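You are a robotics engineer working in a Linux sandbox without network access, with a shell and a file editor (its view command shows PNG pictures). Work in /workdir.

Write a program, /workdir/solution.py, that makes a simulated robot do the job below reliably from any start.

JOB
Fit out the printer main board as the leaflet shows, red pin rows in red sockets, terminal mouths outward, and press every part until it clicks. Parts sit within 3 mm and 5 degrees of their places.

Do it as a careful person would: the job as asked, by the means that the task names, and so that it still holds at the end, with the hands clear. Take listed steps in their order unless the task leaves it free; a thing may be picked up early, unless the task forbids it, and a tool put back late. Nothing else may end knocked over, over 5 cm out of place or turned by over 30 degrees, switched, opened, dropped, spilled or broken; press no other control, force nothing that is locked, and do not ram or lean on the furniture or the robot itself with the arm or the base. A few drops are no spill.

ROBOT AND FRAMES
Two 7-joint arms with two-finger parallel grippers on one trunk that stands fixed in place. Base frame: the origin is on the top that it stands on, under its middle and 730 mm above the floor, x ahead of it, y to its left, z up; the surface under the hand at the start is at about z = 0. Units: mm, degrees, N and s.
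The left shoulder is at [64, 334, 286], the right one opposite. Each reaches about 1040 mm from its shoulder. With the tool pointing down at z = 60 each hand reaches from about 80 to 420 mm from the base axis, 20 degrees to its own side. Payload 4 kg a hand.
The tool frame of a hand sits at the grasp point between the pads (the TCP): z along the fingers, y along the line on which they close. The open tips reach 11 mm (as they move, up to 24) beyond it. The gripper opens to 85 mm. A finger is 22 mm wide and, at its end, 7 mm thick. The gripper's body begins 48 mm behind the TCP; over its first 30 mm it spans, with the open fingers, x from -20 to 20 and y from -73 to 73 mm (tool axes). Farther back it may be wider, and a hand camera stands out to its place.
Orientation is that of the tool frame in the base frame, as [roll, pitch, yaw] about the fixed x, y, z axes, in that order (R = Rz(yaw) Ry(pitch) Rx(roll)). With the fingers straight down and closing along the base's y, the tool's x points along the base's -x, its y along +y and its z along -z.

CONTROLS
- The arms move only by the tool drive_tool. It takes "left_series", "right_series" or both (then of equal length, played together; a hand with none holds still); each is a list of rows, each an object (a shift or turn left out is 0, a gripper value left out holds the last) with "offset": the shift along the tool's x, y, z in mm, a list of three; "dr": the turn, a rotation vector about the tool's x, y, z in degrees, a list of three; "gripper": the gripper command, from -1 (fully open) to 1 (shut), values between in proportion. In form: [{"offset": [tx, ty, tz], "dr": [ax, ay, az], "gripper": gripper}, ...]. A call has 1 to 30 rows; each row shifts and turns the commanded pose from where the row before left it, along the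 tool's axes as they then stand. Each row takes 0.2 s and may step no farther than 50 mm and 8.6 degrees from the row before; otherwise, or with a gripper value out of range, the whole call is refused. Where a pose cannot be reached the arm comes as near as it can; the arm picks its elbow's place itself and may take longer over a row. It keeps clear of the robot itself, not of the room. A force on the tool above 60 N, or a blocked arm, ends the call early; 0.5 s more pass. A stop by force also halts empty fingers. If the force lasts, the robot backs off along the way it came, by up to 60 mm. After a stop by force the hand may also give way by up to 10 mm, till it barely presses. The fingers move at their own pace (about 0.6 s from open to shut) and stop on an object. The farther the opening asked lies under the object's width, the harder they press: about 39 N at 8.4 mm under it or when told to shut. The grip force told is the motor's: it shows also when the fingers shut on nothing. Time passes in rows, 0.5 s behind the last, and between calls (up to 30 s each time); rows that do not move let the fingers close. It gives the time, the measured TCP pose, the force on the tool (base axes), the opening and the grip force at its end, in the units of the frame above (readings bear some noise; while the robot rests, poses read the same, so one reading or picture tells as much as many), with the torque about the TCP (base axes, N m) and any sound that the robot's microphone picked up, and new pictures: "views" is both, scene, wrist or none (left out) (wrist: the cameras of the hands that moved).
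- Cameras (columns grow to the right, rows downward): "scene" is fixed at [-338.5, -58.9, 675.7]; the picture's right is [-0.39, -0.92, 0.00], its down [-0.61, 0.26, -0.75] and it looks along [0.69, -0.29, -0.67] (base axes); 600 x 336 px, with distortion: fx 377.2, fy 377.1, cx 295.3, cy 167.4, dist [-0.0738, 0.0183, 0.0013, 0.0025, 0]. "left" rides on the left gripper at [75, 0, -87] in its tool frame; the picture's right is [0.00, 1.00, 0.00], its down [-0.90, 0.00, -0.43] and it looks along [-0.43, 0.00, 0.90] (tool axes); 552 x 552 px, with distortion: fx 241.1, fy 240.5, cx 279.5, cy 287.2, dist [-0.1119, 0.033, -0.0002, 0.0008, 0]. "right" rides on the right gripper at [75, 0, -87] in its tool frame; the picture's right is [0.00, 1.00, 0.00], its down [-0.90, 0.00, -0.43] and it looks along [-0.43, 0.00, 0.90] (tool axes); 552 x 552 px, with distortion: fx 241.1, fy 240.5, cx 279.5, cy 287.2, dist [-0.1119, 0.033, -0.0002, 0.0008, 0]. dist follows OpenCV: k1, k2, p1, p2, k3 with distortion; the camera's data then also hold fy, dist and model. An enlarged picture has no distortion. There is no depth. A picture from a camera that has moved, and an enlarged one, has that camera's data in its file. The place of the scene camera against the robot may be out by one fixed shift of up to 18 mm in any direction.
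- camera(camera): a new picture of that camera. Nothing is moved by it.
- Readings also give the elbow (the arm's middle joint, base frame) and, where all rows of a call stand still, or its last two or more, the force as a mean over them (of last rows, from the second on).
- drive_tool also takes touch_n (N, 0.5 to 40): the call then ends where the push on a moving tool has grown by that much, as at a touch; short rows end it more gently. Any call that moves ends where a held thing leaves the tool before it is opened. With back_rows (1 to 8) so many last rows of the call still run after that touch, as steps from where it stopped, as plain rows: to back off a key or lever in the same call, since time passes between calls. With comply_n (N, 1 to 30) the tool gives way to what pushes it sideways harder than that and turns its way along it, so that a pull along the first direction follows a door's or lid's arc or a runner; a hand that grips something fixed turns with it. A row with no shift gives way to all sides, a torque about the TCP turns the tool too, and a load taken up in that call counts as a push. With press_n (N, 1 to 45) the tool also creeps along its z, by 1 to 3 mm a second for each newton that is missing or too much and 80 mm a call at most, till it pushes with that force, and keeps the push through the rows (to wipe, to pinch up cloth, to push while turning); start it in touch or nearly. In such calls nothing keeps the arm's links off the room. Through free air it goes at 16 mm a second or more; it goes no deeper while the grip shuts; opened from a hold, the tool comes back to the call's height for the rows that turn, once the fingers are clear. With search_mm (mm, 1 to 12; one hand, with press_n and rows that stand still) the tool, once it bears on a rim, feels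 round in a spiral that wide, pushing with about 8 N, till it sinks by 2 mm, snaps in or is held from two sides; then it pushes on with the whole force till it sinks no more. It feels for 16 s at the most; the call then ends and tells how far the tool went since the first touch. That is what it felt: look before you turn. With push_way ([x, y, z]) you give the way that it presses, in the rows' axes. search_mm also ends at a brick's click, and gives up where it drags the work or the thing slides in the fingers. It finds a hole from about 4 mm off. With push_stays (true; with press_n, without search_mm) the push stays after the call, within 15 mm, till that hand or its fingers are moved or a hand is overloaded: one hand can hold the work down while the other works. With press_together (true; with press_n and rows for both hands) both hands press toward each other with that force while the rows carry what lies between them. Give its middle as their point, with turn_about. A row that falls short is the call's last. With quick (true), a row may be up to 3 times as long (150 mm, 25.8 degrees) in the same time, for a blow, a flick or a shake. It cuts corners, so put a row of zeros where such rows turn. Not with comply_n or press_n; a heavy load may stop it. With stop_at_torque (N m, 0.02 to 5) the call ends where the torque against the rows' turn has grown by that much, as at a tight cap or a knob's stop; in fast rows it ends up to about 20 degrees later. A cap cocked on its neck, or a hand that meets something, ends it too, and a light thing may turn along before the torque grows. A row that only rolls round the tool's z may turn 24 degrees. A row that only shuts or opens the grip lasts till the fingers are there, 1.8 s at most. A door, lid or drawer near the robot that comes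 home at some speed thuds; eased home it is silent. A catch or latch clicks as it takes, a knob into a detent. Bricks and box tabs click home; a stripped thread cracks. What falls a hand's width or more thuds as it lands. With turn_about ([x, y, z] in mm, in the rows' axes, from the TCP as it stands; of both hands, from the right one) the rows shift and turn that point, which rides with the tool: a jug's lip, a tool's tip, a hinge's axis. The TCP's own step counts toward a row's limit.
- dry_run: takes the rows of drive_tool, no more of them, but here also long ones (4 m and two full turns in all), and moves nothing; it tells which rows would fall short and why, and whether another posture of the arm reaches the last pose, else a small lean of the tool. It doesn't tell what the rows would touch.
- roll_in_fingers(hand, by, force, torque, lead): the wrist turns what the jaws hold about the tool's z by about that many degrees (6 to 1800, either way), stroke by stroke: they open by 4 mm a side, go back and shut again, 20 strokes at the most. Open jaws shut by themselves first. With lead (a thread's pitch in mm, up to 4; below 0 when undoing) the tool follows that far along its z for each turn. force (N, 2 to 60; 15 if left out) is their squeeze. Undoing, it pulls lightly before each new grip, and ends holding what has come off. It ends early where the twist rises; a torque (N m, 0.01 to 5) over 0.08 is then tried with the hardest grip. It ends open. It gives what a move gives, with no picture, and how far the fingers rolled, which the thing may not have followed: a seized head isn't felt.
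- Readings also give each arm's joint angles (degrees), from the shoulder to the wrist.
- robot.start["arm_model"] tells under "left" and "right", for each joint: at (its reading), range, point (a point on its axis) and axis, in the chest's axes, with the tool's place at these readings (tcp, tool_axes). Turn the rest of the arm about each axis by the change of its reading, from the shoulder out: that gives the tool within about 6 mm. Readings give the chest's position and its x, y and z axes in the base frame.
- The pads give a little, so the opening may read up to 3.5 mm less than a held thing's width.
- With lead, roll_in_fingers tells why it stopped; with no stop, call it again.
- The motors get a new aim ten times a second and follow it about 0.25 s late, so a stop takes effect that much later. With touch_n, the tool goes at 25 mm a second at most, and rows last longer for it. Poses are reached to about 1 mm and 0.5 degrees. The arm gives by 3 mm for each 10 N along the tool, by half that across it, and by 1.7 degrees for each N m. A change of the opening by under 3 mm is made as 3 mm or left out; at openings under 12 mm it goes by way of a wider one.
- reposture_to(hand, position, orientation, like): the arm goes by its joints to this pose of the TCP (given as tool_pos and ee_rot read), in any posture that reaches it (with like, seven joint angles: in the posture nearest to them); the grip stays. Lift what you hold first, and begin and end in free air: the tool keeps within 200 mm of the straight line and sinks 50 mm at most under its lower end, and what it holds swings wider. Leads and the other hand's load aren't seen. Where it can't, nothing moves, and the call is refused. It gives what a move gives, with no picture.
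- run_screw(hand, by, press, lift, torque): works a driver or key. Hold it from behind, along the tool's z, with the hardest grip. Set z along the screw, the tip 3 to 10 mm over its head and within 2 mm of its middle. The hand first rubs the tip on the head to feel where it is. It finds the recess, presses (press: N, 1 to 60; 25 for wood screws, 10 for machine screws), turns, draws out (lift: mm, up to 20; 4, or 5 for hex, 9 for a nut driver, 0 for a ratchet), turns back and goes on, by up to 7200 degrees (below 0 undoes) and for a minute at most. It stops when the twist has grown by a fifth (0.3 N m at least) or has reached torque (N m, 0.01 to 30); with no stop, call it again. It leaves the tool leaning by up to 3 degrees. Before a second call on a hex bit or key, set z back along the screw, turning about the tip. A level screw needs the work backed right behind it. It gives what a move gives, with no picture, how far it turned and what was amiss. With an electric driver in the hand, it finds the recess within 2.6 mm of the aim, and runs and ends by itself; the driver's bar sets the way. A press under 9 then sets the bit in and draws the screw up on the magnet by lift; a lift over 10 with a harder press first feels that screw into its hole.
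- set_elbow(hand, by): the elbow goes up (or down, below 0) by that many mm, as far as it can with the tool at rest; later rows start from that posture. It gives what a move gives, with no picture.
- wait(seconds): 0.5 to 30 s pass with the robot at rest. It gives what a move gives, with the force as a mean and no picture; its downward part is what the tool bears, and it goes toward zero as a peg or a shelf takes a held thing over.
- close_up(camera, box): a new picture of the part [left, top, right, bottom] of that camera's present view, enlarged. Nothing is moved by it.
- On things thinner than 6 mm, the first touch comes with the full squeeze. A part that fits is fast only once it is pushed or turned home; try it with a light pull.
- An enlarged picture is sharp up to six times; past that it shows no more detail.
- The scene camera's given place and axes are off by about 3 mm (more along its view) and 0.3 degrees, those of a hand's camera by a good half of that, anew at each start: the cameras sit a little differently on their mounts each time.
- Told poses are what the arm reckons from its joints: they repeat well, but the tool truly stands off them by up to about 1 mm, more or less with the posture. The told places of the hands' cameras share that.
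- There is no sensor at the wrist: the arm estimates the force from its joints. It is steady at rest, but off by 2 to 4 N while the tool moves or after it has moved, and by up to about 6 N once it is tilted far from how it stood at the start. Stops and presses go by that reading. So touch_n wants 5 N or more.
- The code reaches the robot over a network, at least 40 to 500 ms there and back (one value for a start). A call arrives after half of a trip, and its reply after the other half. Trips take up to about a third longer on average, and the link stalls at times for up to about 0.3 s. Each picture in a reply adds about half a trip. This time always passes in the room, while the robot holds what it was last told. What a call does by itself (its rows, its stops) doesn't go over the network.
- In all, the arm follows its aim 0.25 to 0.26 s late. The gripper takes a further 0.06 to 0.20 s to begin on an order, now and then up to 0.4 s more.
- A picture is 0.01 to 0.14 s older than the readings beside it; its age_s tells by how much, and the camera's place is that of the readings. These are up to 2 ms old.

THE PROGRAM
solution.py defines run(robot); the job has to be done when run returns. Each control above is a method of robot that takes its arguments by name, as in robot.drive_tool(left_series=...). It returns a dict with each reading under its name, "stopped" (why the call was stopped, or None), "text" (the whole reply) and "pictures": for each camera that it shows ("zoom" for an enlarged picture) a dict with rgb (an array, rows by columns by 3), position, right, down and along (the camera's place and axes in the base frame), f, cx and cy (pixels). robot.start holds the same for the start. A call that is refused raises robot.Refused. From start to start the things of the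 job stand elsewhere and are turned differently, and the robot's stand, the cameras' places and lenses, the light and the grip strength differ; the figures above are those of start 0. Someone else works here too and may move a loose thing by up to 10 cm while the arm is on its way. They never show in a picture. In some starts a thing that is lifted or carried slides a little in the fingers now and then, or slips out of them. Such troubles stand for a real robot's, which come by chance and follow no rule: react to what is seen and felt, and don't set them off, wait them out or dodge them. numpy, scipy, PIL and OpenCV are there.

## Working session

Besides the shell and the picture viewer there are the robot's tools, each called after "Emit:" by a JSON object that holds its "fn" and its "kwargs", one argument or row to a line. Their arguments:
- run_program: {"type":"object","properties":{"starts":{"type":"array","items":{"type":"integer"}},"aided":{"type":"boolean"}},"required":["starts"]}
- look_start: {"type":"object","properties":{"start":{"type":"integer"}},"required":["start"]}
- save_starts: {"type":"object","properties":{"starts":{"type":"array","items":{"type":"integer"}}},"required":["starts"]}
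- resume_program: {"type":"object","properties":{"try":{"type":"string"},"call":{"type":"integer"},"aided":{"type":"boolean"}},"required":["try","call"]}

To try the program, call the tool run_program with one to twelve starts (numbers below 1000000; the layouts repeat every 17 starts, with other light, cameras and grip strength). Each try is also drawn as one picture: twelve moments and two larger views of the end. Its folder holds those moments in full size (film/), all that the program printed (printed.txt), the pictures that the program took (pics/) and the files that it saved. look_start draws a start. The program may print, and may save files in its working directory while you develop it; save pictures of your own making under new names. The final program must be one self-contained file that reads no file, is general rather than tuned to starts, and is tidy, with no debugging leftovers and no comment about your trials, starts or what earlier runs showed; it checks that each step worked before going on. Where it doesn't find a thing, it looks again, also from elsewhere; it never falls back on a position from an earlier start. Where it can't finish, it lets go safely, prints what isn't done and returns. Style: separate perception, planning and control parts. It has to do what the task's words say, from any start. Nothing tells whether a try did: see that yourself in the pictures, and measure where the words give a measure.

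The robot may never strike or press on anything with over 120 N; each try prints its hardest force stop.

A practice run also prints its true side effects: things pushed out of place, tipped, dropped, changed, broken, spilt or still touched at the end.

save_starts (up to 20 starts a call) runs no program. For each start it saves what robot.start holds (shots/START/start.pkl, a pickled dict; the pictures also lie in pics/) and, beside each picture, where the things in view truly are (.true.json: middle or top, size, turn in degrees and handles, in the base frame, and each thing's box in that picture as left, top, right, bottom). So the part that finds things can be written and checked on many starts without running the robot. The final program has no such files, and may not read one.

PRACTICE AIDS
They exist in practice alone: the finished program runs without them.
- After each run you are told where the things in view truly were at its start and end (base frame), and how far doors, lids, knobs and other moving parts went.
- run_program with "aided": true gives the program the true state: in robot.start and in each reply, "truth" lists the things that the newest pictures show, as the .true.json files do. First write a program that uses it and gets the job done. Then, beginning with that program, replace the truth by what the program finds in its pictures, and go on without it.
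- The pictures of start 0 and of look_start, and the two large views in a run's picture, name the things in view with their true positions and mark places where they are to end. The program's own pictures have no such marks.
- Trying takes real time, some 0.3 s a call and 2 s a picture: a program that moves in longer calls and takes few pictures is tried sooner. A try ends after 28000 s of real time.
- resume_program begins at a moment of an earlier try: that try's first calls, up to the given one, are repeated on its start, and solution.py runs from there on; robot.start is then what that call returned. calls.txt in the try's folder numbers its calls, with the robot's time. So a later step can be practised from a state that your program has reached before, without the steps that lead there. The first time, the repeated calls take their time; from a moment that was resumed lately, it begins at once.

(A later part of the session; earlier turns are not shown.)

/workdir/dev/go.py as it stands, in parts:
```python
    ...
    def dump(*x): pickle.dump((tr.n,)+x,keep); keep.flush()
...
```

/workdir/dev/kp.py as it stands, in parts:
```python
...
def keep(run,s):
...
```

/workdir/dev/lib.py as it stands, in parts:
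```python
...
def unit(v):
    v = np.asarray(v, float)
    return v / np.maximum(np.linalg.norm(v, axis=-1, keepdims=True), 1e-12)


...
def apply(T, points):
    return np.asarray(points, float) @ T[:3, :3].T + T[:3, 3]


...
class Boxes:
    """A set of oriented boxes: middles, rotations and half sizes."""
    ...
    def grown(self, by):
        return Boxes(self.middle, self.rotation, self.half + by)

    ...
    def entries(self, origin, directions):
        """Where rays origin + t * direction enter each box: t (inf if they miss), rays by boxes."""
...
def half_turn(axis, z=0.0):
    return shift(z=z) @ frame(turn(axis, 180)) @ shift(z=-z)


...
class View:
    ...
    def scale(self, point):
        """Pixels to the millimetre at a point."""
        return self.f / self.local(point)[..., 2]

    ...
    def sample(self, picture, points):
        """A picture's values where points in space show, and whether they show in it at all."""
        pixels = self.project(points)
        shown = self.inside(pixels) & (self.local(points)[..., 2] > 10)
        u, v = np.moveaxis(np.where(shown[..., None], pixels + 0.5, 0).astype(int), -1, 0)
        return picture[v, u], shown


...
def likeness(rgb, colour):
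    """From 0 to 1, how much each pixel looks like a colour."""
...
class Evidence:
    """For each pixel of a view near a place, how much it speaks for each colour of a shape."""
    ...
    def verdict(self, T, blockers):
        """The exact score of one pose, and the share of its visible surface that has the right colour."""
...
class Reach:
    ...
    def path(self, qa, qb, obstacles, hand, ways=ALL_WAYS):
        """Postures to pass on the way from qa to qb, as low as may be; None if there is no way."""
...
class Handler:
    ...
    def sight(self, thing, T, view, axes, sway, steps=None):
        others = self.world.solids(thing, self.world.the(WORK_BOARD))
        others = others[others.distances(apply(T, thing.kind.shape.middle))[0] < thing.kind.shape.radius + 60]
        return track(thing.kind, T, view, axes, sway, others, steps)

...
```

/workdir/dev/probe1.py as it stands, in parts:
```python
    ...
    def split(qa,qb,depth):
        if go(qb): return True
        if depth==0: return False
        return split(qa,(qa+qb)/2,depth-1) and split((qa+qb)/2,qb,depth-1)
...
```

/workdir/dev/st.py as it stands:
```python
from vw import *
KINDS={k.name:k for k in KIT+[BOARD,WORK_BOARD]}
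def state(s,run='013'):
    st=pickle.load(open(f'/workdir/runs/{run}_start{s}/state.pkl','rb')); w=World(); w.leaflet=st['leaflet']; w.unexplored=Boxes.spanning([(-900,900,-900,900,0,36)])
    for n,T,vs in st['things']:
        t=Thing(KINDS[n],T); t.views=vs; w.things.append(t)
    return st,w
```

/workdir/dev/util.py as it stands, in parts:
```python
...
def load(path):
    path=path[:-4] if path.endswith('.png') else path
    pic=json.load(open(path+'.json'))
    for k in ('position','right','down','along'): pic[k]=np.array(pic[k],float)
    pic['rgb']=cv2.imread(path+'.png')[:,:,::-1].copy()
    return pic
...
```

View /workdir/dev/o.png

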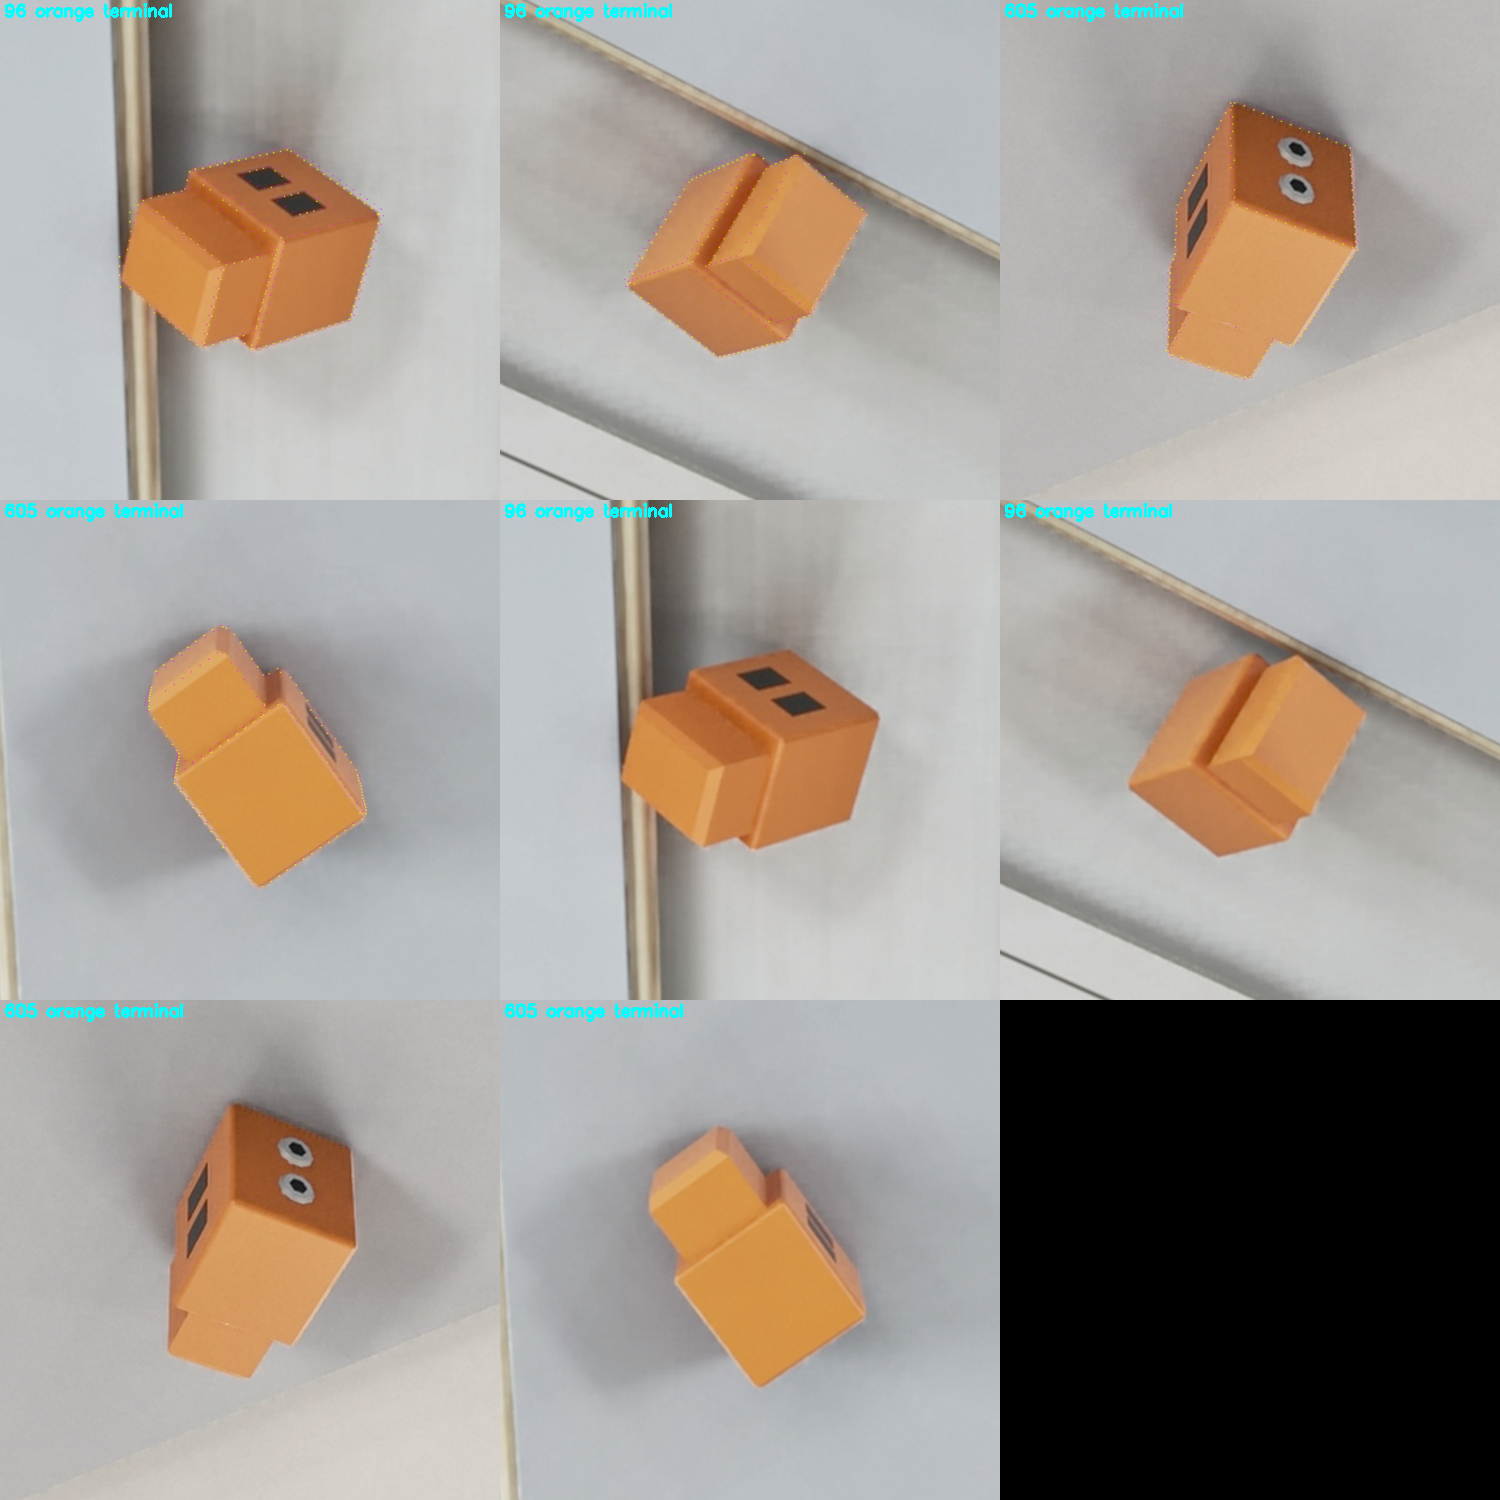

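```bash
cd /workdir/dev && export OMP_NUM_THREADS=1 && python3 kp.py 024 50 612 619 625 629 638:orange 652:orange 665:orange 683:orange 701:orange && cat ../src/80_handler.py
```

```text
# ======================================================================
# Control: handling one part
# ======================================================================

PUSH_IN_GRIP, PUSH_WITH_TIPS = 48.0, 52.0
TIGHT_GAP = 1.3         # by which each pad backs off from a part in a tight seat
NUDGES = ((0, 0), (0, 0), (-0.9, 0), (0.9, 0), (0, -0.9), (0, 0.9))     # along the pads and across, for one try after another
# how far things are commonly off: in mm along three axes, and by how many degrees they are tipped and turned
ON_BENCH, IN_SEAT = (2, 2, 0.6, 1, 4), (0.3, 0.3, 5, 2, 1)
IN_FINGERS, PUSHED_IN_FINGERS = (0.6, 1.2, 0.5, 1, 1), (3, 0.7, 0.5, 1, 4)


class Handler:
    """Carries out transfers, and checks each of their steps."""

    def __init__(self, crew):
        self.crew, self.world, self.link = crew, crew.world, crew.link

    def carry_out(self, transfer, regrip):
        """Carry out a transfer. If asked, a part that has slid in the fingers is left to be taken anew."""
        arm, passed = transfer.arm, [transfer.pick.posture]
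        self.come_to(transfer)
        if isinstance(transfer, Drag):
            return self.drag(transfer)
        try:
            self.take(transfer)
            for q in transfer.way:
                arm.swing(q)
                passed.append(q)
            if transfer.seat:
                self.insert(transfer, regrip)
            else:
                self.set_down(transfer)
        except Setback as setback:
            arm.withdraw()
            if arm.held:
                self.put_back(transfer, passed)
            raise Setback(str(setback), *setback.astray, transfer.part)

    def sight(self, thing, T, view, axes, sway, steps=None):
        others = self.world.solids(thing, self.world.the(WORK_BOARD))
        others = others[others.distances(apply(T, thing.kind.shape.middle))[0] < thing.kind.shape.radius + 60]
        return track(thing.kind, T, view, axes, sway, others, steps)

    def confirm(self, thing, view):
        """Refresh the pose of a thing that lies still."""
        seen = self.sight(thing, thing.pose, view, np.eye(3), ON_BENCH)
        if not seen.as_expected:
            raise Setback(f"the {thing.kind.name} is not where it was", thing)
        self.world.put(thing, seen.pose)

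    def look_at(self, arm, thing):
        """Refresh a thing's pose by a picture from where an arm stands, or from elsewhere if it is hidden from there."""
        place, radius = thing.middle, thing.kind.shape.radius + 14
        hidden = is_hidden(thing, arm.pose, arm.opening, self.world.obstacles(thing))
        self.confirm(thing, self.crew.look(place, radius, 150, slant=15) if hidden else self.crew.picture(arm, place, radius))

    def measure_hold(self, arm, view, sway=IN_FINGERS):
        """Refresh the pose in which the fingers hold their part; tells whether it has slid."""
        seen = self.sight(arm.held, view.tool @ arm.grasp, view, view.tool[:3, [2, 0, 1]], sway)
        if not (arm.has_hold and seen.as_expected):
            raise Setback(f"the {arm.held.kind.name} is not in the fingers as it should be")
        arm.hold, arm.held.pose = inverse(view.tool) @ seen.pose, seen.pose
        step = step_between(arm.grasp, arm.hold, arm.held.kind.shape.middle)
        slid = np.linalg.norm(step[:3]) > 1.8 or angle_between(arm.grasp, arm.hold) > 5
        if slid:
            arm.grasp = arm.hold
        return slid

    def check_room(self, transfer, tool):
        """Hand and arm have to fit in at the put also if the part has slid in the fingers."""
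        arm = transfer.arm
        q, obstacles = arm.reach.follow(arm.posture, tool), self.crew.obstacles(arm, transfer.part)
        if (q is None or arm.reach.slack(q[None], obstacles)[0] < -TRAVEL_MARGIN
                or transfer.grip.hand(False).at(tool).clearances(obstacles).min() < -1.2):
            raise Setback(f"there is no room to put the {transfer.part.kind.name} as it is held")

    def come_to(self, transfer):
        """Bring the hand above the part, opened just enough, and see that the part is still there."""
        arm, opening = transfer.arm, transfer.grip.opening
        if arm.opening > opening + 3:
            arm.set_opening(opening)
        self.crew.travel(arm, transfer.pick.posture)
        if abs(arm.opening - opening) > 1:
            arm.set_opening(opening)
        self.look_at(arm, transfer.part)
        if np.abs(arm.posture - transfer.pick.posture).max() > np.radians(8):
            self.crew.travel(arm, transfer.pick.posture)

    def take(self, transfer):
        arm, part, grip = transfer.arm, transfer.part, transfer.grip
        tool = part.pose @ grip.tool
        arm.approach(transfer.pick, tool)
        if distance_between(arm.pose, tool) > 3:
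            raise Setback(f"something is in the way to the {part.kind.name}")
        arm.set_opening(0)
        if not arm.has_hold or arm.opening > grip.width + 2.5 or grip.square and arm.opening < grip.width - 4.5:
            arm.set_opening(grip.opening)
            raise Setback(f"the fingers did not close on the {part.kind.name}")
        arm.held, arm.grasp = part, grip.squeezed(inverse(arm.pose) @ part.pose, part.kind.shape.middle)
        arm.hold = arm.grasp
        if not arm.withdraw():
            raise Setback(f"the {part.kind.name} did not come up with the fingers")

    def let_go(self, arm):
        """Open the fingers, wide of all of the part if there is room for that, and take them up."""
        part, arm.held = arm.held, None
        part.pose = arm.pose @ arm.hold
        narrow = arm.opening + 2 * SIDE_GAP + 1
        wide = max(2 * np.abs(part.kind.solid.at(arm.hold).corners()[:, 1]).max() + 2 * SIDE_GAP, narrow)
        roomy = wide < narrow + 10 and finger_boxes(narrow, wide).at(arm.pose).clearances(self.world.obstacles(part)).min() > 0.5
        arm.set_opening(wide if roomy else narrow)
        arm.withdraw()

    def slip_out(self, arm, width, aside):
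        """Let go of a part in a tight seat: the fingers barely open, and move aside from the neighbour before they rise."""
        arm.held.pose, arm.held = arm.pose @ arm.hold, None
        arm.set_opening(width + 2 * TIGHT_GAP)
        arm.slide(moved(arm.aim, TIGHT_GAP / 2 * aside))
        arm.withdraw()
        arm.set_opening(width + 3 * SIDE_GAP)

    def lower(self, arm, stop, tool):
        """Bring the held part down toward a tool pose until it bears on something, and leave it there."""
        if arm.approach(stop, tool, 6):
            arm.slide(moved(arm.aim, -14 * Z), 1, touch_n=TOUCH)
        self.let_go(arm)

    def put_back(self, transfer, passed):
        """After a setback, take the part back the way it came, unless the fingers have lost it."""
        arm = transfer.arm
        arm.set_opening(0)
        if arm.has_hold:
            with contextlib.suppress(Setback):
                for q in reversed(passed):
                    if np.abs(q - arm.posture).max() > np.radians(3):
                        arm.swing(q)
                self.lower(arm, transfer.pick, transfer.pick.tool)
        if arm.held:
            self.leave(arm)

    def leave(self, arm):
        """Leave whatever the fingers hold on what lies below them."""
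        arm.set_opening(0)
        if arm.has_hold:
            depth = arm.body().at(arm.aim).corners()[:, 2].min()
            arm.stop = Stop(moved(arm.aim, -depth * Z), Z, depth, arm.posture, 0)
            arm.slide(moved(arm.aim, -(depth + 8) * Z), 3, touch_n=TOUCH)
        self.let_go(arm)

    def set_down(self, transfer):
        arm, part, tool = transfer.arm, transfer.part, transfer.put.tool
        if transfer.grip.square:
            part.pose = arm.pose @ arm.hold
            if self.measure_hold(arm, self.crew.picture(arm, part.middle, part.kind.shape.radius + 12)):
                tool = transfer.goal @ inverse(arm.hold)
                self.check_room(transfer, tool)
        self.lower(arm, transfer.put, tool)
        part.pose = self.world.fallen(part.kind, part.pose)
        self.look_at(arm, part)

    def drag(self, transfer):
        """Draw a part along under the finger tips, and see that it has come along."""
        arm, part, before = transfer.arm, transfer.part, transfer.part.pose
        tool = part.pose @ transfer.grip.tool
        if arm.approach(transfer.pick, tool, 6) and arm.slide(moved(tool, -6 * Z), 1, touch_n=TOUCH):
            level = moved(transfer.put.tool, (arm.aim - transfer.put.tool)[2, 3] * Z)
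            arm.slide(level, 2.5, press_n=TOUCH + 1, push_way=(-level[2, :3]).tolist())
            part.pose = transfer.goal
        arm.withdraw()
        self.look_at(arm, part)
        if distance_between(before, part.pose) < 2 and angle_between(before, part.pose) < 8:
            raise Setback(f"the {part.kind.name} did not come along with the finger tips")

    def picture_at_seat(self, arm, place, part, carrier):
        return self.crew.picture(arm, place, max(part.kind.shape.radius + 20, min(carrier.kind.shape.radius, 55)))

    def see_both(self, transfer, place, sway):
        """See the held part and a place on its carrier in one picture; tells whether the part has slid in the fingers."""
        arm, part, carrier = transfer.arm, transfer.part, transfer.carrier
        part.pose = arm.pose @ arm.hold
        view = self.picture_at_seat(arm, (part.middle + apply(carrier.pose, place[:3, 3])) / 2, part, carrier)
        self.confirm(carrier, view)
        return self.measure_hold(arm, view, sway)

    def line_up(self, transfer, place, regrip):
        """The tool pose that has the held part at a place on its carrier."""
        if self.see_both(transfer, place, IN_FINGERS) and regrip:
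            raise Setback(f"the {transfer.part.kind.name} has slid in the fingers")
        tool = transfer.carrier.pose @ place @ inverse(transfer.arm.hold)
        self.check_room(transfer, tool)
        return tool

    def height(self, transfer, place):
        """How far the held part is above a place on its carrier, as the arm reckons."""
        return (inverse(transfer.carrier.pose @ place) @ transfer.arm.pose @ transfer.arm.hold)[2, 3]

    def check_entry(self, transfer, place):
        """A part that has given way to a push without a snap may as well have missed its seat, or slid in the fingers."""
        part = transfer.part
        self.see_both(transfer, place, PUSHED_IN_FINGERS)
        aside, height = misplacement(part.kind, inverse(transfer.carrier.pose @ place) @ part.pose)
        if aside > 2.5 or height > transfer.seat.depth - 1:
            raise Setback(f"the {part.kind.name} has missed its seat")

    def enter(self, transfer, place, regrip):
        """Bring the held part down until it has gone some way into its seat."""
        arm, seat, way, snaps = transfer.arm, transfer.seat, transfer.put.way, self.link.snaps
        across = transfer.grip.hold[1, :3]
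        for tries, nudge in enumerate(NUDGES):
            tool = self.line_up(transfer, place @ shift(*np.dot(nudge, (np.cross(Z, across), across))), regrip)
            if arm.approach(transfer.put, tool, seat.depth + 12):
                arm.slide(moved(tool, -7 * way), 1, touch_n=TOUCH)
            touched = self.height(transfer, place)
            if touched < 0.62 * seat.depth:
                return
            if touched < seat.depth + 2.5:
                arm.push(-way, min(seat.entry + 3 * tries, PUSH_IN_GRIP), 3)
            if self.link.snaps > snaps:
                return
            if self.height(transfer, place) < min(touched, seat.depth) - 1.5:
                return self.check_entry(transfer, place)
            arm.withdraw()
        raise Setback(f"the {seat.kind.name} does not go into its seat")

    def insert(self, transfer, regrip):
        """Put the held part into its seat, push it home if the grip can do that, and see that it is all the way in."""
        arm, carrier = transfer.arm, transfer.carrier
        place, snaps = inverse(carrier.pose) @ transfer.goal, self.link.snaps
        self.enter(transfer, place, regrip)
        for _ in range(2):
            if self.link.snaps == snaps:
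                arm.push(-transfer.put.way, PUSH_IN_GRIP, max(self.height(transfer, place), 0) + 3)
            if self.link.snaps == snaps:
                self.check_entry(transfer, place)
        if transfer.seat.tight:
            self.slip_out(arm, transfer.grip.width, carrier.pose[:3, 0])
        else:
            self.let_go(arm)
        self.drive_home(transfer.seat, transfer.part, place, snaps, arm)

    def drive_home(self, seat, part, place, snaps, arm=None):
        """See that a part which stands in its seat has snapped home, or else press it with the finger tips.

        An arm that has just let go of it can see it from where it is.
        """
        carrier, points = self.world.the(seat.carrier), part.kind.press_points * 2
        arm = arm or self.press(seat, part, points[0], seat.depth)
        for point in (*points, None):
            height = self.inspect(arm, part, carrier, place)
            if abs(height) < (3 if self.link.snaps > snaps else 1 if point is None else 0):
                return self.world.note_home(seat, part, place)
            if point is None or not -3 < height < seat.depth - 1:
                raise Setback(f"the {part.kind.name} is not home in its seat", part)
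            arm = self.press(seat, part, point, height)

    def inspect(self, arm, part, carrier, place):
        """How far above home a part is that stands free in its seat."""
        view = self.picture_at_seat(arm, apply(carrier.pose @ place, part.kind.shape.middle), part, carrier)
        self.confirm(carrier, view)
        home = carrier.pose @ place
        seen = self.sight(part, home, view, home[:3, :3], IN_SEAT, [height * Z for height in (0, 2.5, 5)])
        if not seen.as_expected:
            raise Setback(f"the {part.kind.name} did not stay in its seat", part)
        part.pose = seen.pose
        return misplacement(part.kind, inverse(home) @ part.pose)[1]

    def press(self, seat, part, point, height):
        """Press a part home with the tips of the shut fingers; gives the arm that did."""
        found = Planner(self.crew, seat).press_stop(part, point)
        if not found:
            raise Setback(f"there is no room to press the {part.kind.name}")
        arm, stop = found
        arm.set_opening(0)
        self.crew.travel(arm, stop.posture)
        if arm.approach(stop, stop.tool, 6):
            arm.slide(moved(stop.tool, -8 * stop.way), 1, touch_n=TOUCH)
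            arm.push(-stop.way, PUSH_WITH_TIPS, max(height, 0) + 5)
        arm.withdraw()
        arm.set_opening(40)
        return arm
```

View /workdir/dev/o.png

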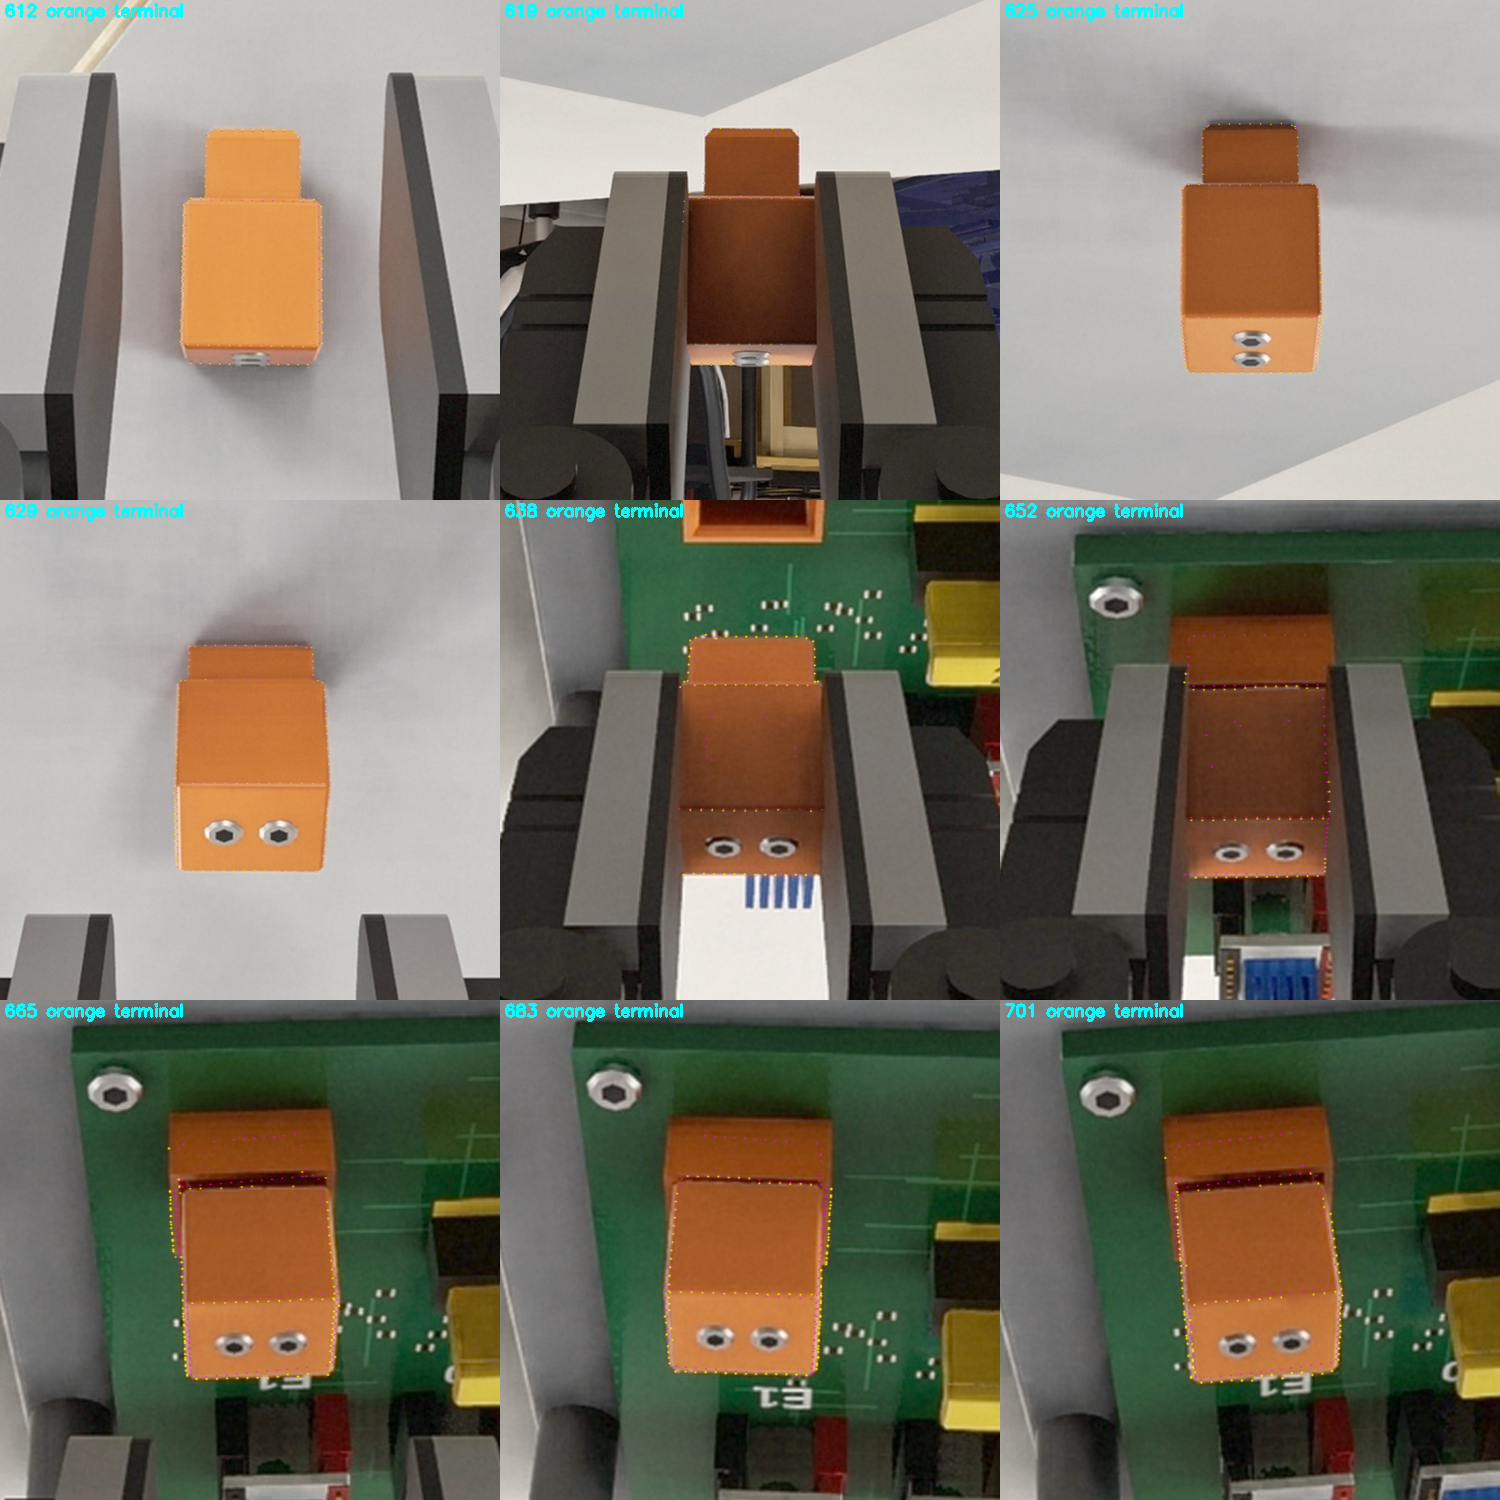

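```bash
cd /workdir/dev && export OMP_NUM_THREADS=1 && cat > t60.py <<'E'
from kp import *
K=keep('024',50)
for x in K:
    if x[1] in('track','rec') and x[2]=='orange terminal':
        T=x[-3]; print(x[0],x[1],'mouth',np.round(-T[:3,1],2),'up',np.round(T[:3,2],2),'m %.2f s %.2f'%x[-2:], 'pre mouth %s'%np.round(-x[3][:3,1],2) if x[1]=='track' else '')
    if x[1]=='plan' and x[0]>540:
        for n,T,s in x[3]:
            if n=='orange terminal': print(x[0],'plan mouth',np.round(-T[:3,1],2))
x=[x for x in K if x[0]==605 and x[1]=='rec'][0]
kind=KINDS[x[2]]
for T in (x[-3],x[-3]@half_turn(Z)):
    ev=[Evidence(v,kind.shape,x[3],x[5].grown(.5)) for v in x[4]]
    print([e.verdict(T,Boxes()) for e in ev], [ (np.round(-T[:3,1]@unit(v.eye-T[:3,3]),2)) for v in x[4]])
E
python3 t60.py
```

```text
Traceback (most recent call last):
  File "/workdir/dev/t60.py", line 5, in <module>
    T=x[-3]; print(x[0],x[1],'mouth',np.round(-T[:3,1],2),'up',np.round(T[:3,2],2),'m %.2f s %.2f'%x[-2:], 'pre mouth %s'%np.round(-x[3][:3,1],2) if x[1]=='track' else '')
                                                                                   ~~~~~~~~~~~~~~~^~~~~~~
TypeError: must be real number, not list
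```

```bash
cd /workdir/dev && export OMP_NUM_THREADS=1 && sed -i 's/%x\[-2:\]/%tuple(x[-2:])/' t60.py && python3 t60.py
```

```text
96 rec mouth [-0.53  0.85 -0.01] up [ 0.63  0.39 -0.67] m 0.98 s 0.70 
545 plan mouth [-0.53  0.85 -0.01]
551 track mouth [-0.53  0.85 -0.  ] up [ 0.62  0.38 -0.68] m 1.00 s 0.67 pre mouth [-0.53  0.85 -0.01]
559 track mouth [-0.99  0.17 -0.01] up [0.17 0.99 0.  ] m 1.00 s 0.74 pre mouth [-0.98  0.17 -0.  ]
565 track mouth [-0.99  0.16 -0.  ] up [ 0.16  0.99 -0.  ] m 0.99 s 0.69 pre mouth [-0.99  0.17 -0.  ]
566 plan mouth [-0.99  0.16 -0.  ]
573 track mouth [-0.99  0.17  0.01] up [ 0.17  0.99 -0.  ] m 0.99 s 0.88 pre mouth [-0.99  0.16 -0.  ]
583 track mouth [ 0.64  0.77 -0.  ] up [ 0.08 -0.06  0.99] m 0.97 s 0.78 pre mouth [0.64 0.77 0.  ]
605 rec mouth [ 0.99 -0.15 -0.02] up [0.15 0.99 0.01] m 0.98 s 0.83 
606 plan mouth [ 0.99 -0.15  0.  ]
612 track mouth [ 0.99 -0.16  0.01] up [ 0.16  0.99 -0.  ] m 0.99 s 0.88 pre mouth [ 0.99 -0.15  0.  ]
619 track mouth [-0.99  0.16 -0.01] up [-0.    0.02  1.  ] m 0.99 s 0.73 pre mouth [-0.99  0.17  0.  ]
625 track mouth [-0.99  0.16 -0.  ] up [-0. -0.  1.] m 0.98 s 0.88 pre mouth [-0.99  0.16 -0.  ]
626 plan mouth [-0.99  0.16 -0.  ]
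629 track mouth [-0.98  0.17 -0.02] up [-0.02  0.    1.  ] m 0.90 s 0.59 pre mouth [-0.99  0.16 -0.  ]
638 track mouth [0.7  0.7  0.16] up [-0.12 -0.11  0.99] m 0.87 s 0.57 pre mouth [0.7  0.7  0.13]
652 track mouth [0.7  0.7  0.15] up [-0.11 -0.09  0.99] m 0.84 s 0.23 pre mouth [0.71 0.7  0.05]
662 track mouth [0.69 0.72 0.13] up [-0.11 -0.07  0.99] m 0.84 s 0.23 pre mouth [0.7  0.7  0.11]
665 track mouth [0.71 0.69 0.13] up [-0.04 -0.15  0.99] m 0.86 s 0.46 pre mouth [0.71 0.69 0.12]
683 track mouth [0.71 0.69 0.13] up [-0.14 -0.05  0.99] m 0.87 s 0.52 pre mouth [0.71 0.7  0.12]
701 track mouth [0.7  0.7  0.14] up [-0.06 -0.13  0.99] m 0.86 s 0.51 pre mouth [0.71 0.7  0.12]
702 plan mouth [0.71 0.7  0.12]
719 plan mouth [0.71 0.7  0.12]
743 plan mouth [0.7  0.71 0.12]
[(np.float32(698.2128), np.float32(0.9684008)), (np.float32(629.9387), np.float32(0.99316406))] [np.float64(-0.27), np.float64(-0.17)]
[(np.float32(681.6021), np.float32(0.956026)), (np.float32(614.0366), np.float32(0.9772786))] [np.float64(0.27), np.float64(0.17)]
```

```bash
cd /workdir/dev && export OMP_NUM_THREADS=1 && cat > t61.py <<'E'
from kp import *
def shares(kind,T,view,blockers):
    ways=4 if kind is GREEN_TERMINAL else 2
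    front=np.array([(x,-6.33,z) for x in np.linspace(-1,1,8*ways)*ways*2.54 for z in np.linspace(10,16.3,10)])
    out=[]
    for side,pose in ((1,T),(-1,T@half_turn(Z))):
        points=apply(pose,front); sight=points-view.eye
        toward=pose[:3,1]@unit(sight.mean(axis=0))
        if toward<0.1: continue
        rgb,shown=view.sample(view.smooth,points)
        shown&=(view.fingers+blockers).entries(view.eye,unit(sight)).min(axis=1)>np.linalg.norm(sight,axis=1)-0.8
        dark=likeness(rgb,BLACK)>likeness(rgb,kind.marks[0])
        out.append((side,toward,shown.mean(),dark[shown].mean() if shown.any() else np.nan,float(view.scale(points[0]))))
    return out
rows=[]
for d in sorted(glob.glob('/workdir/runs/02[234]_start*')):
    run,s=d.split('/')[-1].split('_start')
    if not os.path.exists(d+'/keep.pkl'): continue
    try: K=keep(run,s)
    except Exception as e: print(d,e); continue
    for x in K:
        if x[1] in('track','rec') and 'terminal' in x[2] and x[-2]>0.6 and x[-1]>0.2:
            kind=KINDS[x[2]]
            for v in ([x[4]] if x[1]=='track' else x[4]):
                for o in shares(kind,x[-3],v,x[7] if x[1]=='track' else x[5]):
                    rows.append((run,s,x[0],x[1],x[2][:3])+o)
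pickle.dump(rows,open('mouth.pkl','wb'))
for side in (1,-1):
    for lo,hi in((0.1,0.2),(0.2,0.3),(0.3,0.5),(0.5,1)):
        r=[x for x in rows if x[5]==side and lo<=x[6]<hi and x[7]>0.5 and not(x[1]=='50' and x[2]>=605)]
        d=np.array([x[8] for x in r])
        if len(d): print(side,lo,hi,len(d),np.percentile(d,[0,5,25,50,75,95,100]).round(2))
        for x in r:
            if (x[8]<0.15 if side==1 else x[8]>0.1): print('    ',x[:5],np.round(x[5:],2))
for x in rows:
    if x[1]=='50' and x[2]>=605: print(x[:5],np.round(x[5:],2))
E
python3 t61.py 2>&1 | tail -70
```

```text
Traceback (most recent call last):
  File "/workdir/dev/t61.py", line 18, in <module>
    if not os.path.exists(d+'/keep.pkl'): continue
           ^^
NameError: name 'os' is not defined. Did you mean: 's'? Or did you forget to import 'os'?
```

```bash
cd /workdir/dev && export OMP_NUM_THREADS=1 && sed -i '1a import os' t61.py && python3 t61.py 2>&1 | tail -70
```

```text
1 0.1 0.2 2 [0.25 0.25 0.25 0.25 0.25 0.25 0.25]
1 0.2 0.3 4 [0.   0.03 0.14 0.2  0.28 0.43 0.47]
     ('023', '33', 1282, 'rec', 'ora') [1.   0.25 0.7  0.   6.56]
1 0.3 0.5 12 [0.   0.   0.15 0.22 0.32 0.38 0.41]
     ('023', '33', 1238, 'rec', 'ora') [1.   0.43 1.   0.   6.56]
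     ('023', '33', 1241, 'rec', 'ora') [1.   0.41 0.94 0.   7.57]
     ('023', '33', 1243, 'rec', 'ora') [1.   0.35 1.   0.   6.63]
1 0.5 1 28 [0.   0.   0.26 0.3  0.33 0.46 0.62]
     ('023', '33', 1203, 'track', 'ora') [1.   0.72 1.   0.   9.31]
     ('023', '33', 1212, 'track', 'ora') [1.   0.84 1.   0.   5.66]
     ('023', '33', 1227, 'track', 'ora') [1.   0.77 1.   0.   5.15]
     ('023', '33', 1241, 'rec', 'ora') [1.   0.66 0.96 0.   7.42]
     ('023', '33', 1243, 'rec', 'ora') [1.   0.53 1.   0.   7.5 ]
     ('023', '33', 1243, 'rec', 'ora') [1.   0.78 1.   0.   7.41]
-1 0.1 0.2 21 [0.   0.   0.   0.   0.1  0.45 0.47]
     ('023', '28', 698, 'track', 'ora') [-1.    0.18  1.    0.47 10.64]
     ('023', '32', 591, 'track', 'ora') [-1.    0.19  1.    0.32 10.65]
     ('023', '33', 1354, 'rec', 'ora') [-1.    0.19  1.    0.24  6.47]
     ('024', '28', 749, 'track', 'ora') [-1.    0.18  1.    0.45 10.67]
     ('024', '32', 634, 'track', 'ora') [-1.    0.2   1.    0.42 10.72]
-1 0.2 0.3 25 [0.   0.   0.   0.   0.19 0.77 0.86]
     ('023', '17', 404, 'track', 'gre') [-1.    0.21  1.    0.63  9.55]
     ('023', '19', 539, 'track', 'ora') [-1.    0.21  1.    0.12 10.71]
     ('023', '20', 514, 'track', 'gre') [-1.    0.22  1.    0.69  9.48]
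     ('023', '21', 645, 'track', 'ora') [-1.    0.21  1.    0.51 10.74]
     ('023', '28', 630, 'track', 'gre') [-1.    0.25  1.    0.86  9.49]
     ('023', '33', 1180, 'rec', 'ora') [-1.    0.26  1.    0.16  6.94]
     ('023', '33', 1354, 'rec', 'ora') [-1.    0.24  1.    0.19  6.94]
     ('024', '27', 510, 'track', 'gre') [-1.    0.22  1.    0.78  9.53]
     ('024', '47', 750, 'rec', 'gre') [-1.    0.2   1.    0.35  7.  ]
-1 0.3 0.5 73 [0.   0.   0.   0.   0.   0.19 0.4 ]
     ('023', '17', 434, 'track', 'gre') [-1.    0.48  1.    0.27  5.07]
     ('023', '21', 612, 'track', 'gre') [-1.    0.48  1.    0.18  5.04]
     ('023', '31', 470, 'track', 'gre') [-1.    0.39  1.    0.4   9.59]
     ('024', '23', 512, 'track', 'gre') [-1.    0.46  1.    0.16  5.04]
     ('024', '25', 498, 'track', 'gre') [-1.    0.45  1.    0.19  9.68]
     ('024', '27', 552, 'track', 'gre') [-1.    0.45  1.    0.16  5.08]
     ('024', '47', 750, 'rec', 'gre') [-1.    0.41  1.    0.29  6.56]
-1 0.5 1 238 [0.   0.   0.   0.   0.   0.   0.14]
     ('024', '47', 745, 'rec', 'gre') [-1.    0.72  1.    0.14  6.79]
('024', '50', 605, 'rec', 'ora') [-1.    0.25  1.    0.14  6.97]
('024', '50', 605, 'rec', 'ora') [-1.    0.13  1.    0.    7.1 ]
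('024', '50', 629, 'track', 'ora') [1.   0.72 1.   0.   9.19]
('024', '50', 638, 'track', 'ora') [1.   0.85 1.   0.   5.62]
('024', '50', 652, 'track', 'ora') [1.   0.88 1.   0.   5.27]
('024', '50', 662, 'track', 'ora') [1.   0.9  1.   0.   5.23]
('024', '50', 665, 'track', 'ora') [1.   0.8  1.   0.   5.15]
('024', '50', 683, 'track', 'ora') [1.   0.78 1.   0.   5.1 ]
('024', '50', 701, 'track', 'ora') [1.   0.78 1.   0.   5.08]
```

```bash
cd /workdir/dev && export OMP_NUM_THREADS=1 && cat > t62.py <<'E'
from kp import *
import os
def shares(kind,T,view,blockers):
    ways=4 if kind is GREEN_TERMINAL else 2
    places=(np.arange(ways)-(ways-1)/2)*5.08
    holes=np.array([(p+x,-6.33,z) for p in places for x in np.linspace(-1,1,4) for z in np.linspace(11.6,14.7,5)])
    around=np.array([(p+x,-6.33,z) for p in places for x in np.linspace(-1,1,4) for z in (8.2,9,17.4,18.2,19)])
    out=[]
    for side,pose in ((1,T),(-1,T@half_turn(Z))):
        points=apply(pose,np.stack([holes,around])); sight=(points-view.eye).reshape(-1,3)
        toward=pose[:3,1]@unit(sight.mean(axis=0))
        if toward<0.1: continue
        rgb,shown=view.sample(view.smooth,points)
        shown&=((view.fingers+blockers).entries(view.eye,unit(sight)).min(axis=1)>np.linalg.norm(sight,axis=1)-0.8).reshape(2,-1)
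        if shown.mean(axis=1).min()<0.3: continue
        c=np.ptp(rgb,axis=2)
        a,b=[np.median(c[i][shown[i]]) for i in (0,1)]
        out.append((side,toward,shown.mean(),a/(b+1e-3),b,float(view.scale(points[0,0]))))
    return out
if not os.path.exists('term.pkl'):
    recs=[]
    for d in sorted(glob.glob('/workdir/runs/02[234]_start*')):
        run,s=d.split('/')[-1].split('_start')
        if not os.path.exists(d+'/keep.pkl'): continue
        for x in keep(run,s):
            if x[1] in('track','rec') and 'terminal' in x[2] and x[-2]>0.6 and x[-1]>0.2: recs.append((run,s,x))
    pickle.dump(recs,open('term.pkl','wb'))
rows=[]
for run,s,x in pickle.load(open('term.pkl','rb')):
    kind=KINDS[x[2]]
    for v in ([x[4]] if x[1]=='track' else x[4]):
        for o in shares(kind,x[-3],v,x[7] if x[1]=='track' else x[5]):
            rows.append((run,s,x[0],x[1],x[2][:3])+o)
bad=lambda x:(x[1]=='50' and x[2]>=605) or (x[1]=='33' and x[0]=='023' and x[2]>=1180 and x[4]=='ora')
for side in (1,-1):
    for lo,hi in((0.1,0.2),(0.2,0.3),(0.3,0.4),(0.4,0.5),(0.5,1)):
        r=[x for x in rows if x[5]==side and lo<=x[6]<hi and not bad(x)]
        d=np.array([x[8] for x in r])
        if len(d): print(side,lo,hi,len(d),np.percentile(d,[0,5,25,50,75,95,100]).round(2))
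        for x in r:
            if (x[8]>0.4 if side==1 else x[8]<0.7): print('    ',x[:5],np.round(x[5:],2))
for x in rows:
    if bad(x): print(x[:5],np.round(x[5:],2))
E
python3 t62.py 2>&1 | tail -70
```

```text
1 0.2 0.3 1 [0.9 0.9 0.9 0.9 0.9 0.9 0.9]
     ('024', '47', 750, 'rec', 'gre') [1.   0.26 1.   0.9  0.08 7.1 ]
1 0.3 0.4 4 [0.09 0.09 0.1  0.48 0.92 1.04 1.07]
     ('024', '47', 635, 'rec', 'gre') [1.   0.3  0.98 1.07 0.04 6.33]
     ('024', '47', 750, 'rec', 'gre') [1.   0.4  1.   0.86 0.1  6.64]
1 0.4 0.5 5 [0.05 0.05 0.06 0.07 0.08 0.1  0.1 ]
1 0.5 1 18 [0.01 0.02 0.04 0.05 0.09 0.28 0.82]
     ('024', '47', 756, 'track', 'gre') [1.   0.78 0.8  0.82 0.08 9.26]
-1 0.1 0.2 18 [0.83 0.84 0.88 0.94 0.96 1.01 1.09]
-1 0.2 0.3 21 [0.21 0.82 0.97 0.99 1.02 1.06 1.14]
     ('024', '47', 750, 'rec', 'gre') [-1.    0.2   1.    0.21  0.22  7.07]
-1 0.3 0.4 8 [0.82 0.87 0.96 0.98 0.99 1.03 1.04]
-1 0.4 0.5 60 [0.24 0.77 0.91 0.99 1.   1.03 1.16]
     ('024', '47', 750, 'rec', 'gre') [-1.    0.42  1.    0.24  0.24  6.64]
-1 0.5 1 234 [0.79 0.96 0.99 1.   1.01 1.14 1.42]
('023', '33', 1180, 'rec', 'ora') [-1.    0.26  1.    0.65  0.45  7.04]
('023', '33', 1180, 'rec', 'ora') [-1.    0.13  1.    0.28  0.4   7.11]
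('023', '33', 1203, 'track', 'ora') [1.   0.72 1.   0.98 0.66 9.38]
('023', '33', 1212, 'track', 'ora') [1.   0.84 1.   1.16 0.22 5.7 ]
('023', '33', 1227, 'track', 'ora') [1.   0.77 1.   1.01 0.47 5.18]
('023', '33', 1238, 'rec', 'ora') [-1.    0.23  1.    0.94  0.77  7.33]
('023', '33', 1238, 'rec', 'ora') [1.   0.43 1.   0.92 0.57 6.62]
('023', '33', 1241, 'rec', 'ora') [1.   0.41 0.75 0.9  0.73 7.48]
('023', '33', 1241, 'rec', 'ora') [-1.    0.23  0.5   1.    0.5   6.49]
('023', '33', 1241, 'rec', 'ora') [1.   0.66 0.88 0.89 0.63 7.36]
('023', '33', 1243, 'rec', 'ora') [1.   0.53 1.   1.05 0.56 7.55]
('023', '33', 1243, 'rec', 'ora') [1.   0.36 1.   1.   0.43 6.68]
('023', '33', 1243, 'rec', 'ora') [1.   0.78 1.   1.05 0.52 7.46]
('023', '33', 1277, 'rec', 'ora') [-1.    0.53  1.    1.12  0.53  7.49]
('023', '33', 1277, 'rec', 'ora') [-1.    0.36  1.    1.09  0.38  6.61]
('023', '33', 1282, 'rec', 'ora') [-1.    0.39  0.95  1.19  0.53  7.54]
('023', '33', 1282, 'rec', 'ora') [1.   0.25 0.64 0.95 0.49 6.5 ]
('023', '33', 1282, 'rec', 'ora') [-1.    0.63  1.    1.12  0.5   7.31]
('023', '33', 1284, 'rec', 'ora') [-1.    0.54  1.    1.02  0.58  7.6 ]
('023', '33', 1284, 'rec', 'ora') [-1.    0.36  1.    0.99  0.42  6.66]
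('023', '33', 1284, 'rec', 'ora') [-1.    0.79  1.    1.01  0.54  7.42]
('023', '33', 1290, 'track', 'ora') [-1.    0.36  1.    0.98  0.36 10.31]
('023', '33', 1301, 'track', 'ora') [-1.    0.14  1.    0.95  0.24  9.6 ]
('023', '33', 1323, 'track', 'ora') [1.   0.7  1.   0.03 0.48 9.32]
('023', '33', 1330, 'track', 'ora') [1.   0.83 1.   0.06 0.22 5.7 ]
('023', '33', 1354, 'rec', 'ora') [-1.    0.19  1.    0.31  0.38  6.56]
('023', '33', 1354, 'rec', 'ora') [-1.    0.24  1.    0.15  0.37  7.03]
('023', '33', 1356, 'rec', 'ora') [1.   0.17 1.   0.11 0.36 6.57]
('023', '33', 1356, 'rec', 'ora') [1.   0.21 1.   0.1  0.37 7.04]
('023', '33', 1356, 'rec', 'ora') [1.   0.69 1.   0.02 0.45 7.42]
('023', '33', 1361, 'rec', 'ora') [1.   0.18 1.   0.11 0.36 6.58]
('023', '33', 1361, 'rec', 'ora') [1.   0.22 1.   0.1  0.37 7.04]
('023', '33', 1361, 'rec', 'ora') [1.   0.7  1.   0.02 0.45 7.44]
('023', '33', 1361, 'rec', 'ora') [-1.    0.43  1.    1.    0.66  7.34]
('024', '50', 605, 'rec', 'ora') [-1.    0.25  1.    0.24  0.44  7.06]
('024', '50', 605, 'rec', 'ora') [-1.    0.13  1.    0.47  0.4   7.14]
('024', '50', 629, 'track', 'ora') [1.   0.72 1.   0.98 0.65 9.25]
('024', '50', 638, 'track', 'ora') [1.   0.85 1.   1.13 0.29 5.66]
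('024', '50', 652, 'track', 'ora') [1.   0.88 1.   1.05 0.22 5.31]
('024', '50', 662, 'track', 'ora') [1.   0.9  1.   0.98 0.22 5.27]
('024', '50', 665, 'track', 'ora') [1.   0.8  1.   1.   0.54 5.18]
('024', '50', 683, 'track', 'ora') [1.   0.78 1.   0.97 0.53 5.13]
('024', '50', 701, 'track', 'ora') [1.   0.79 1.   0.97 0.54 5.11]
```

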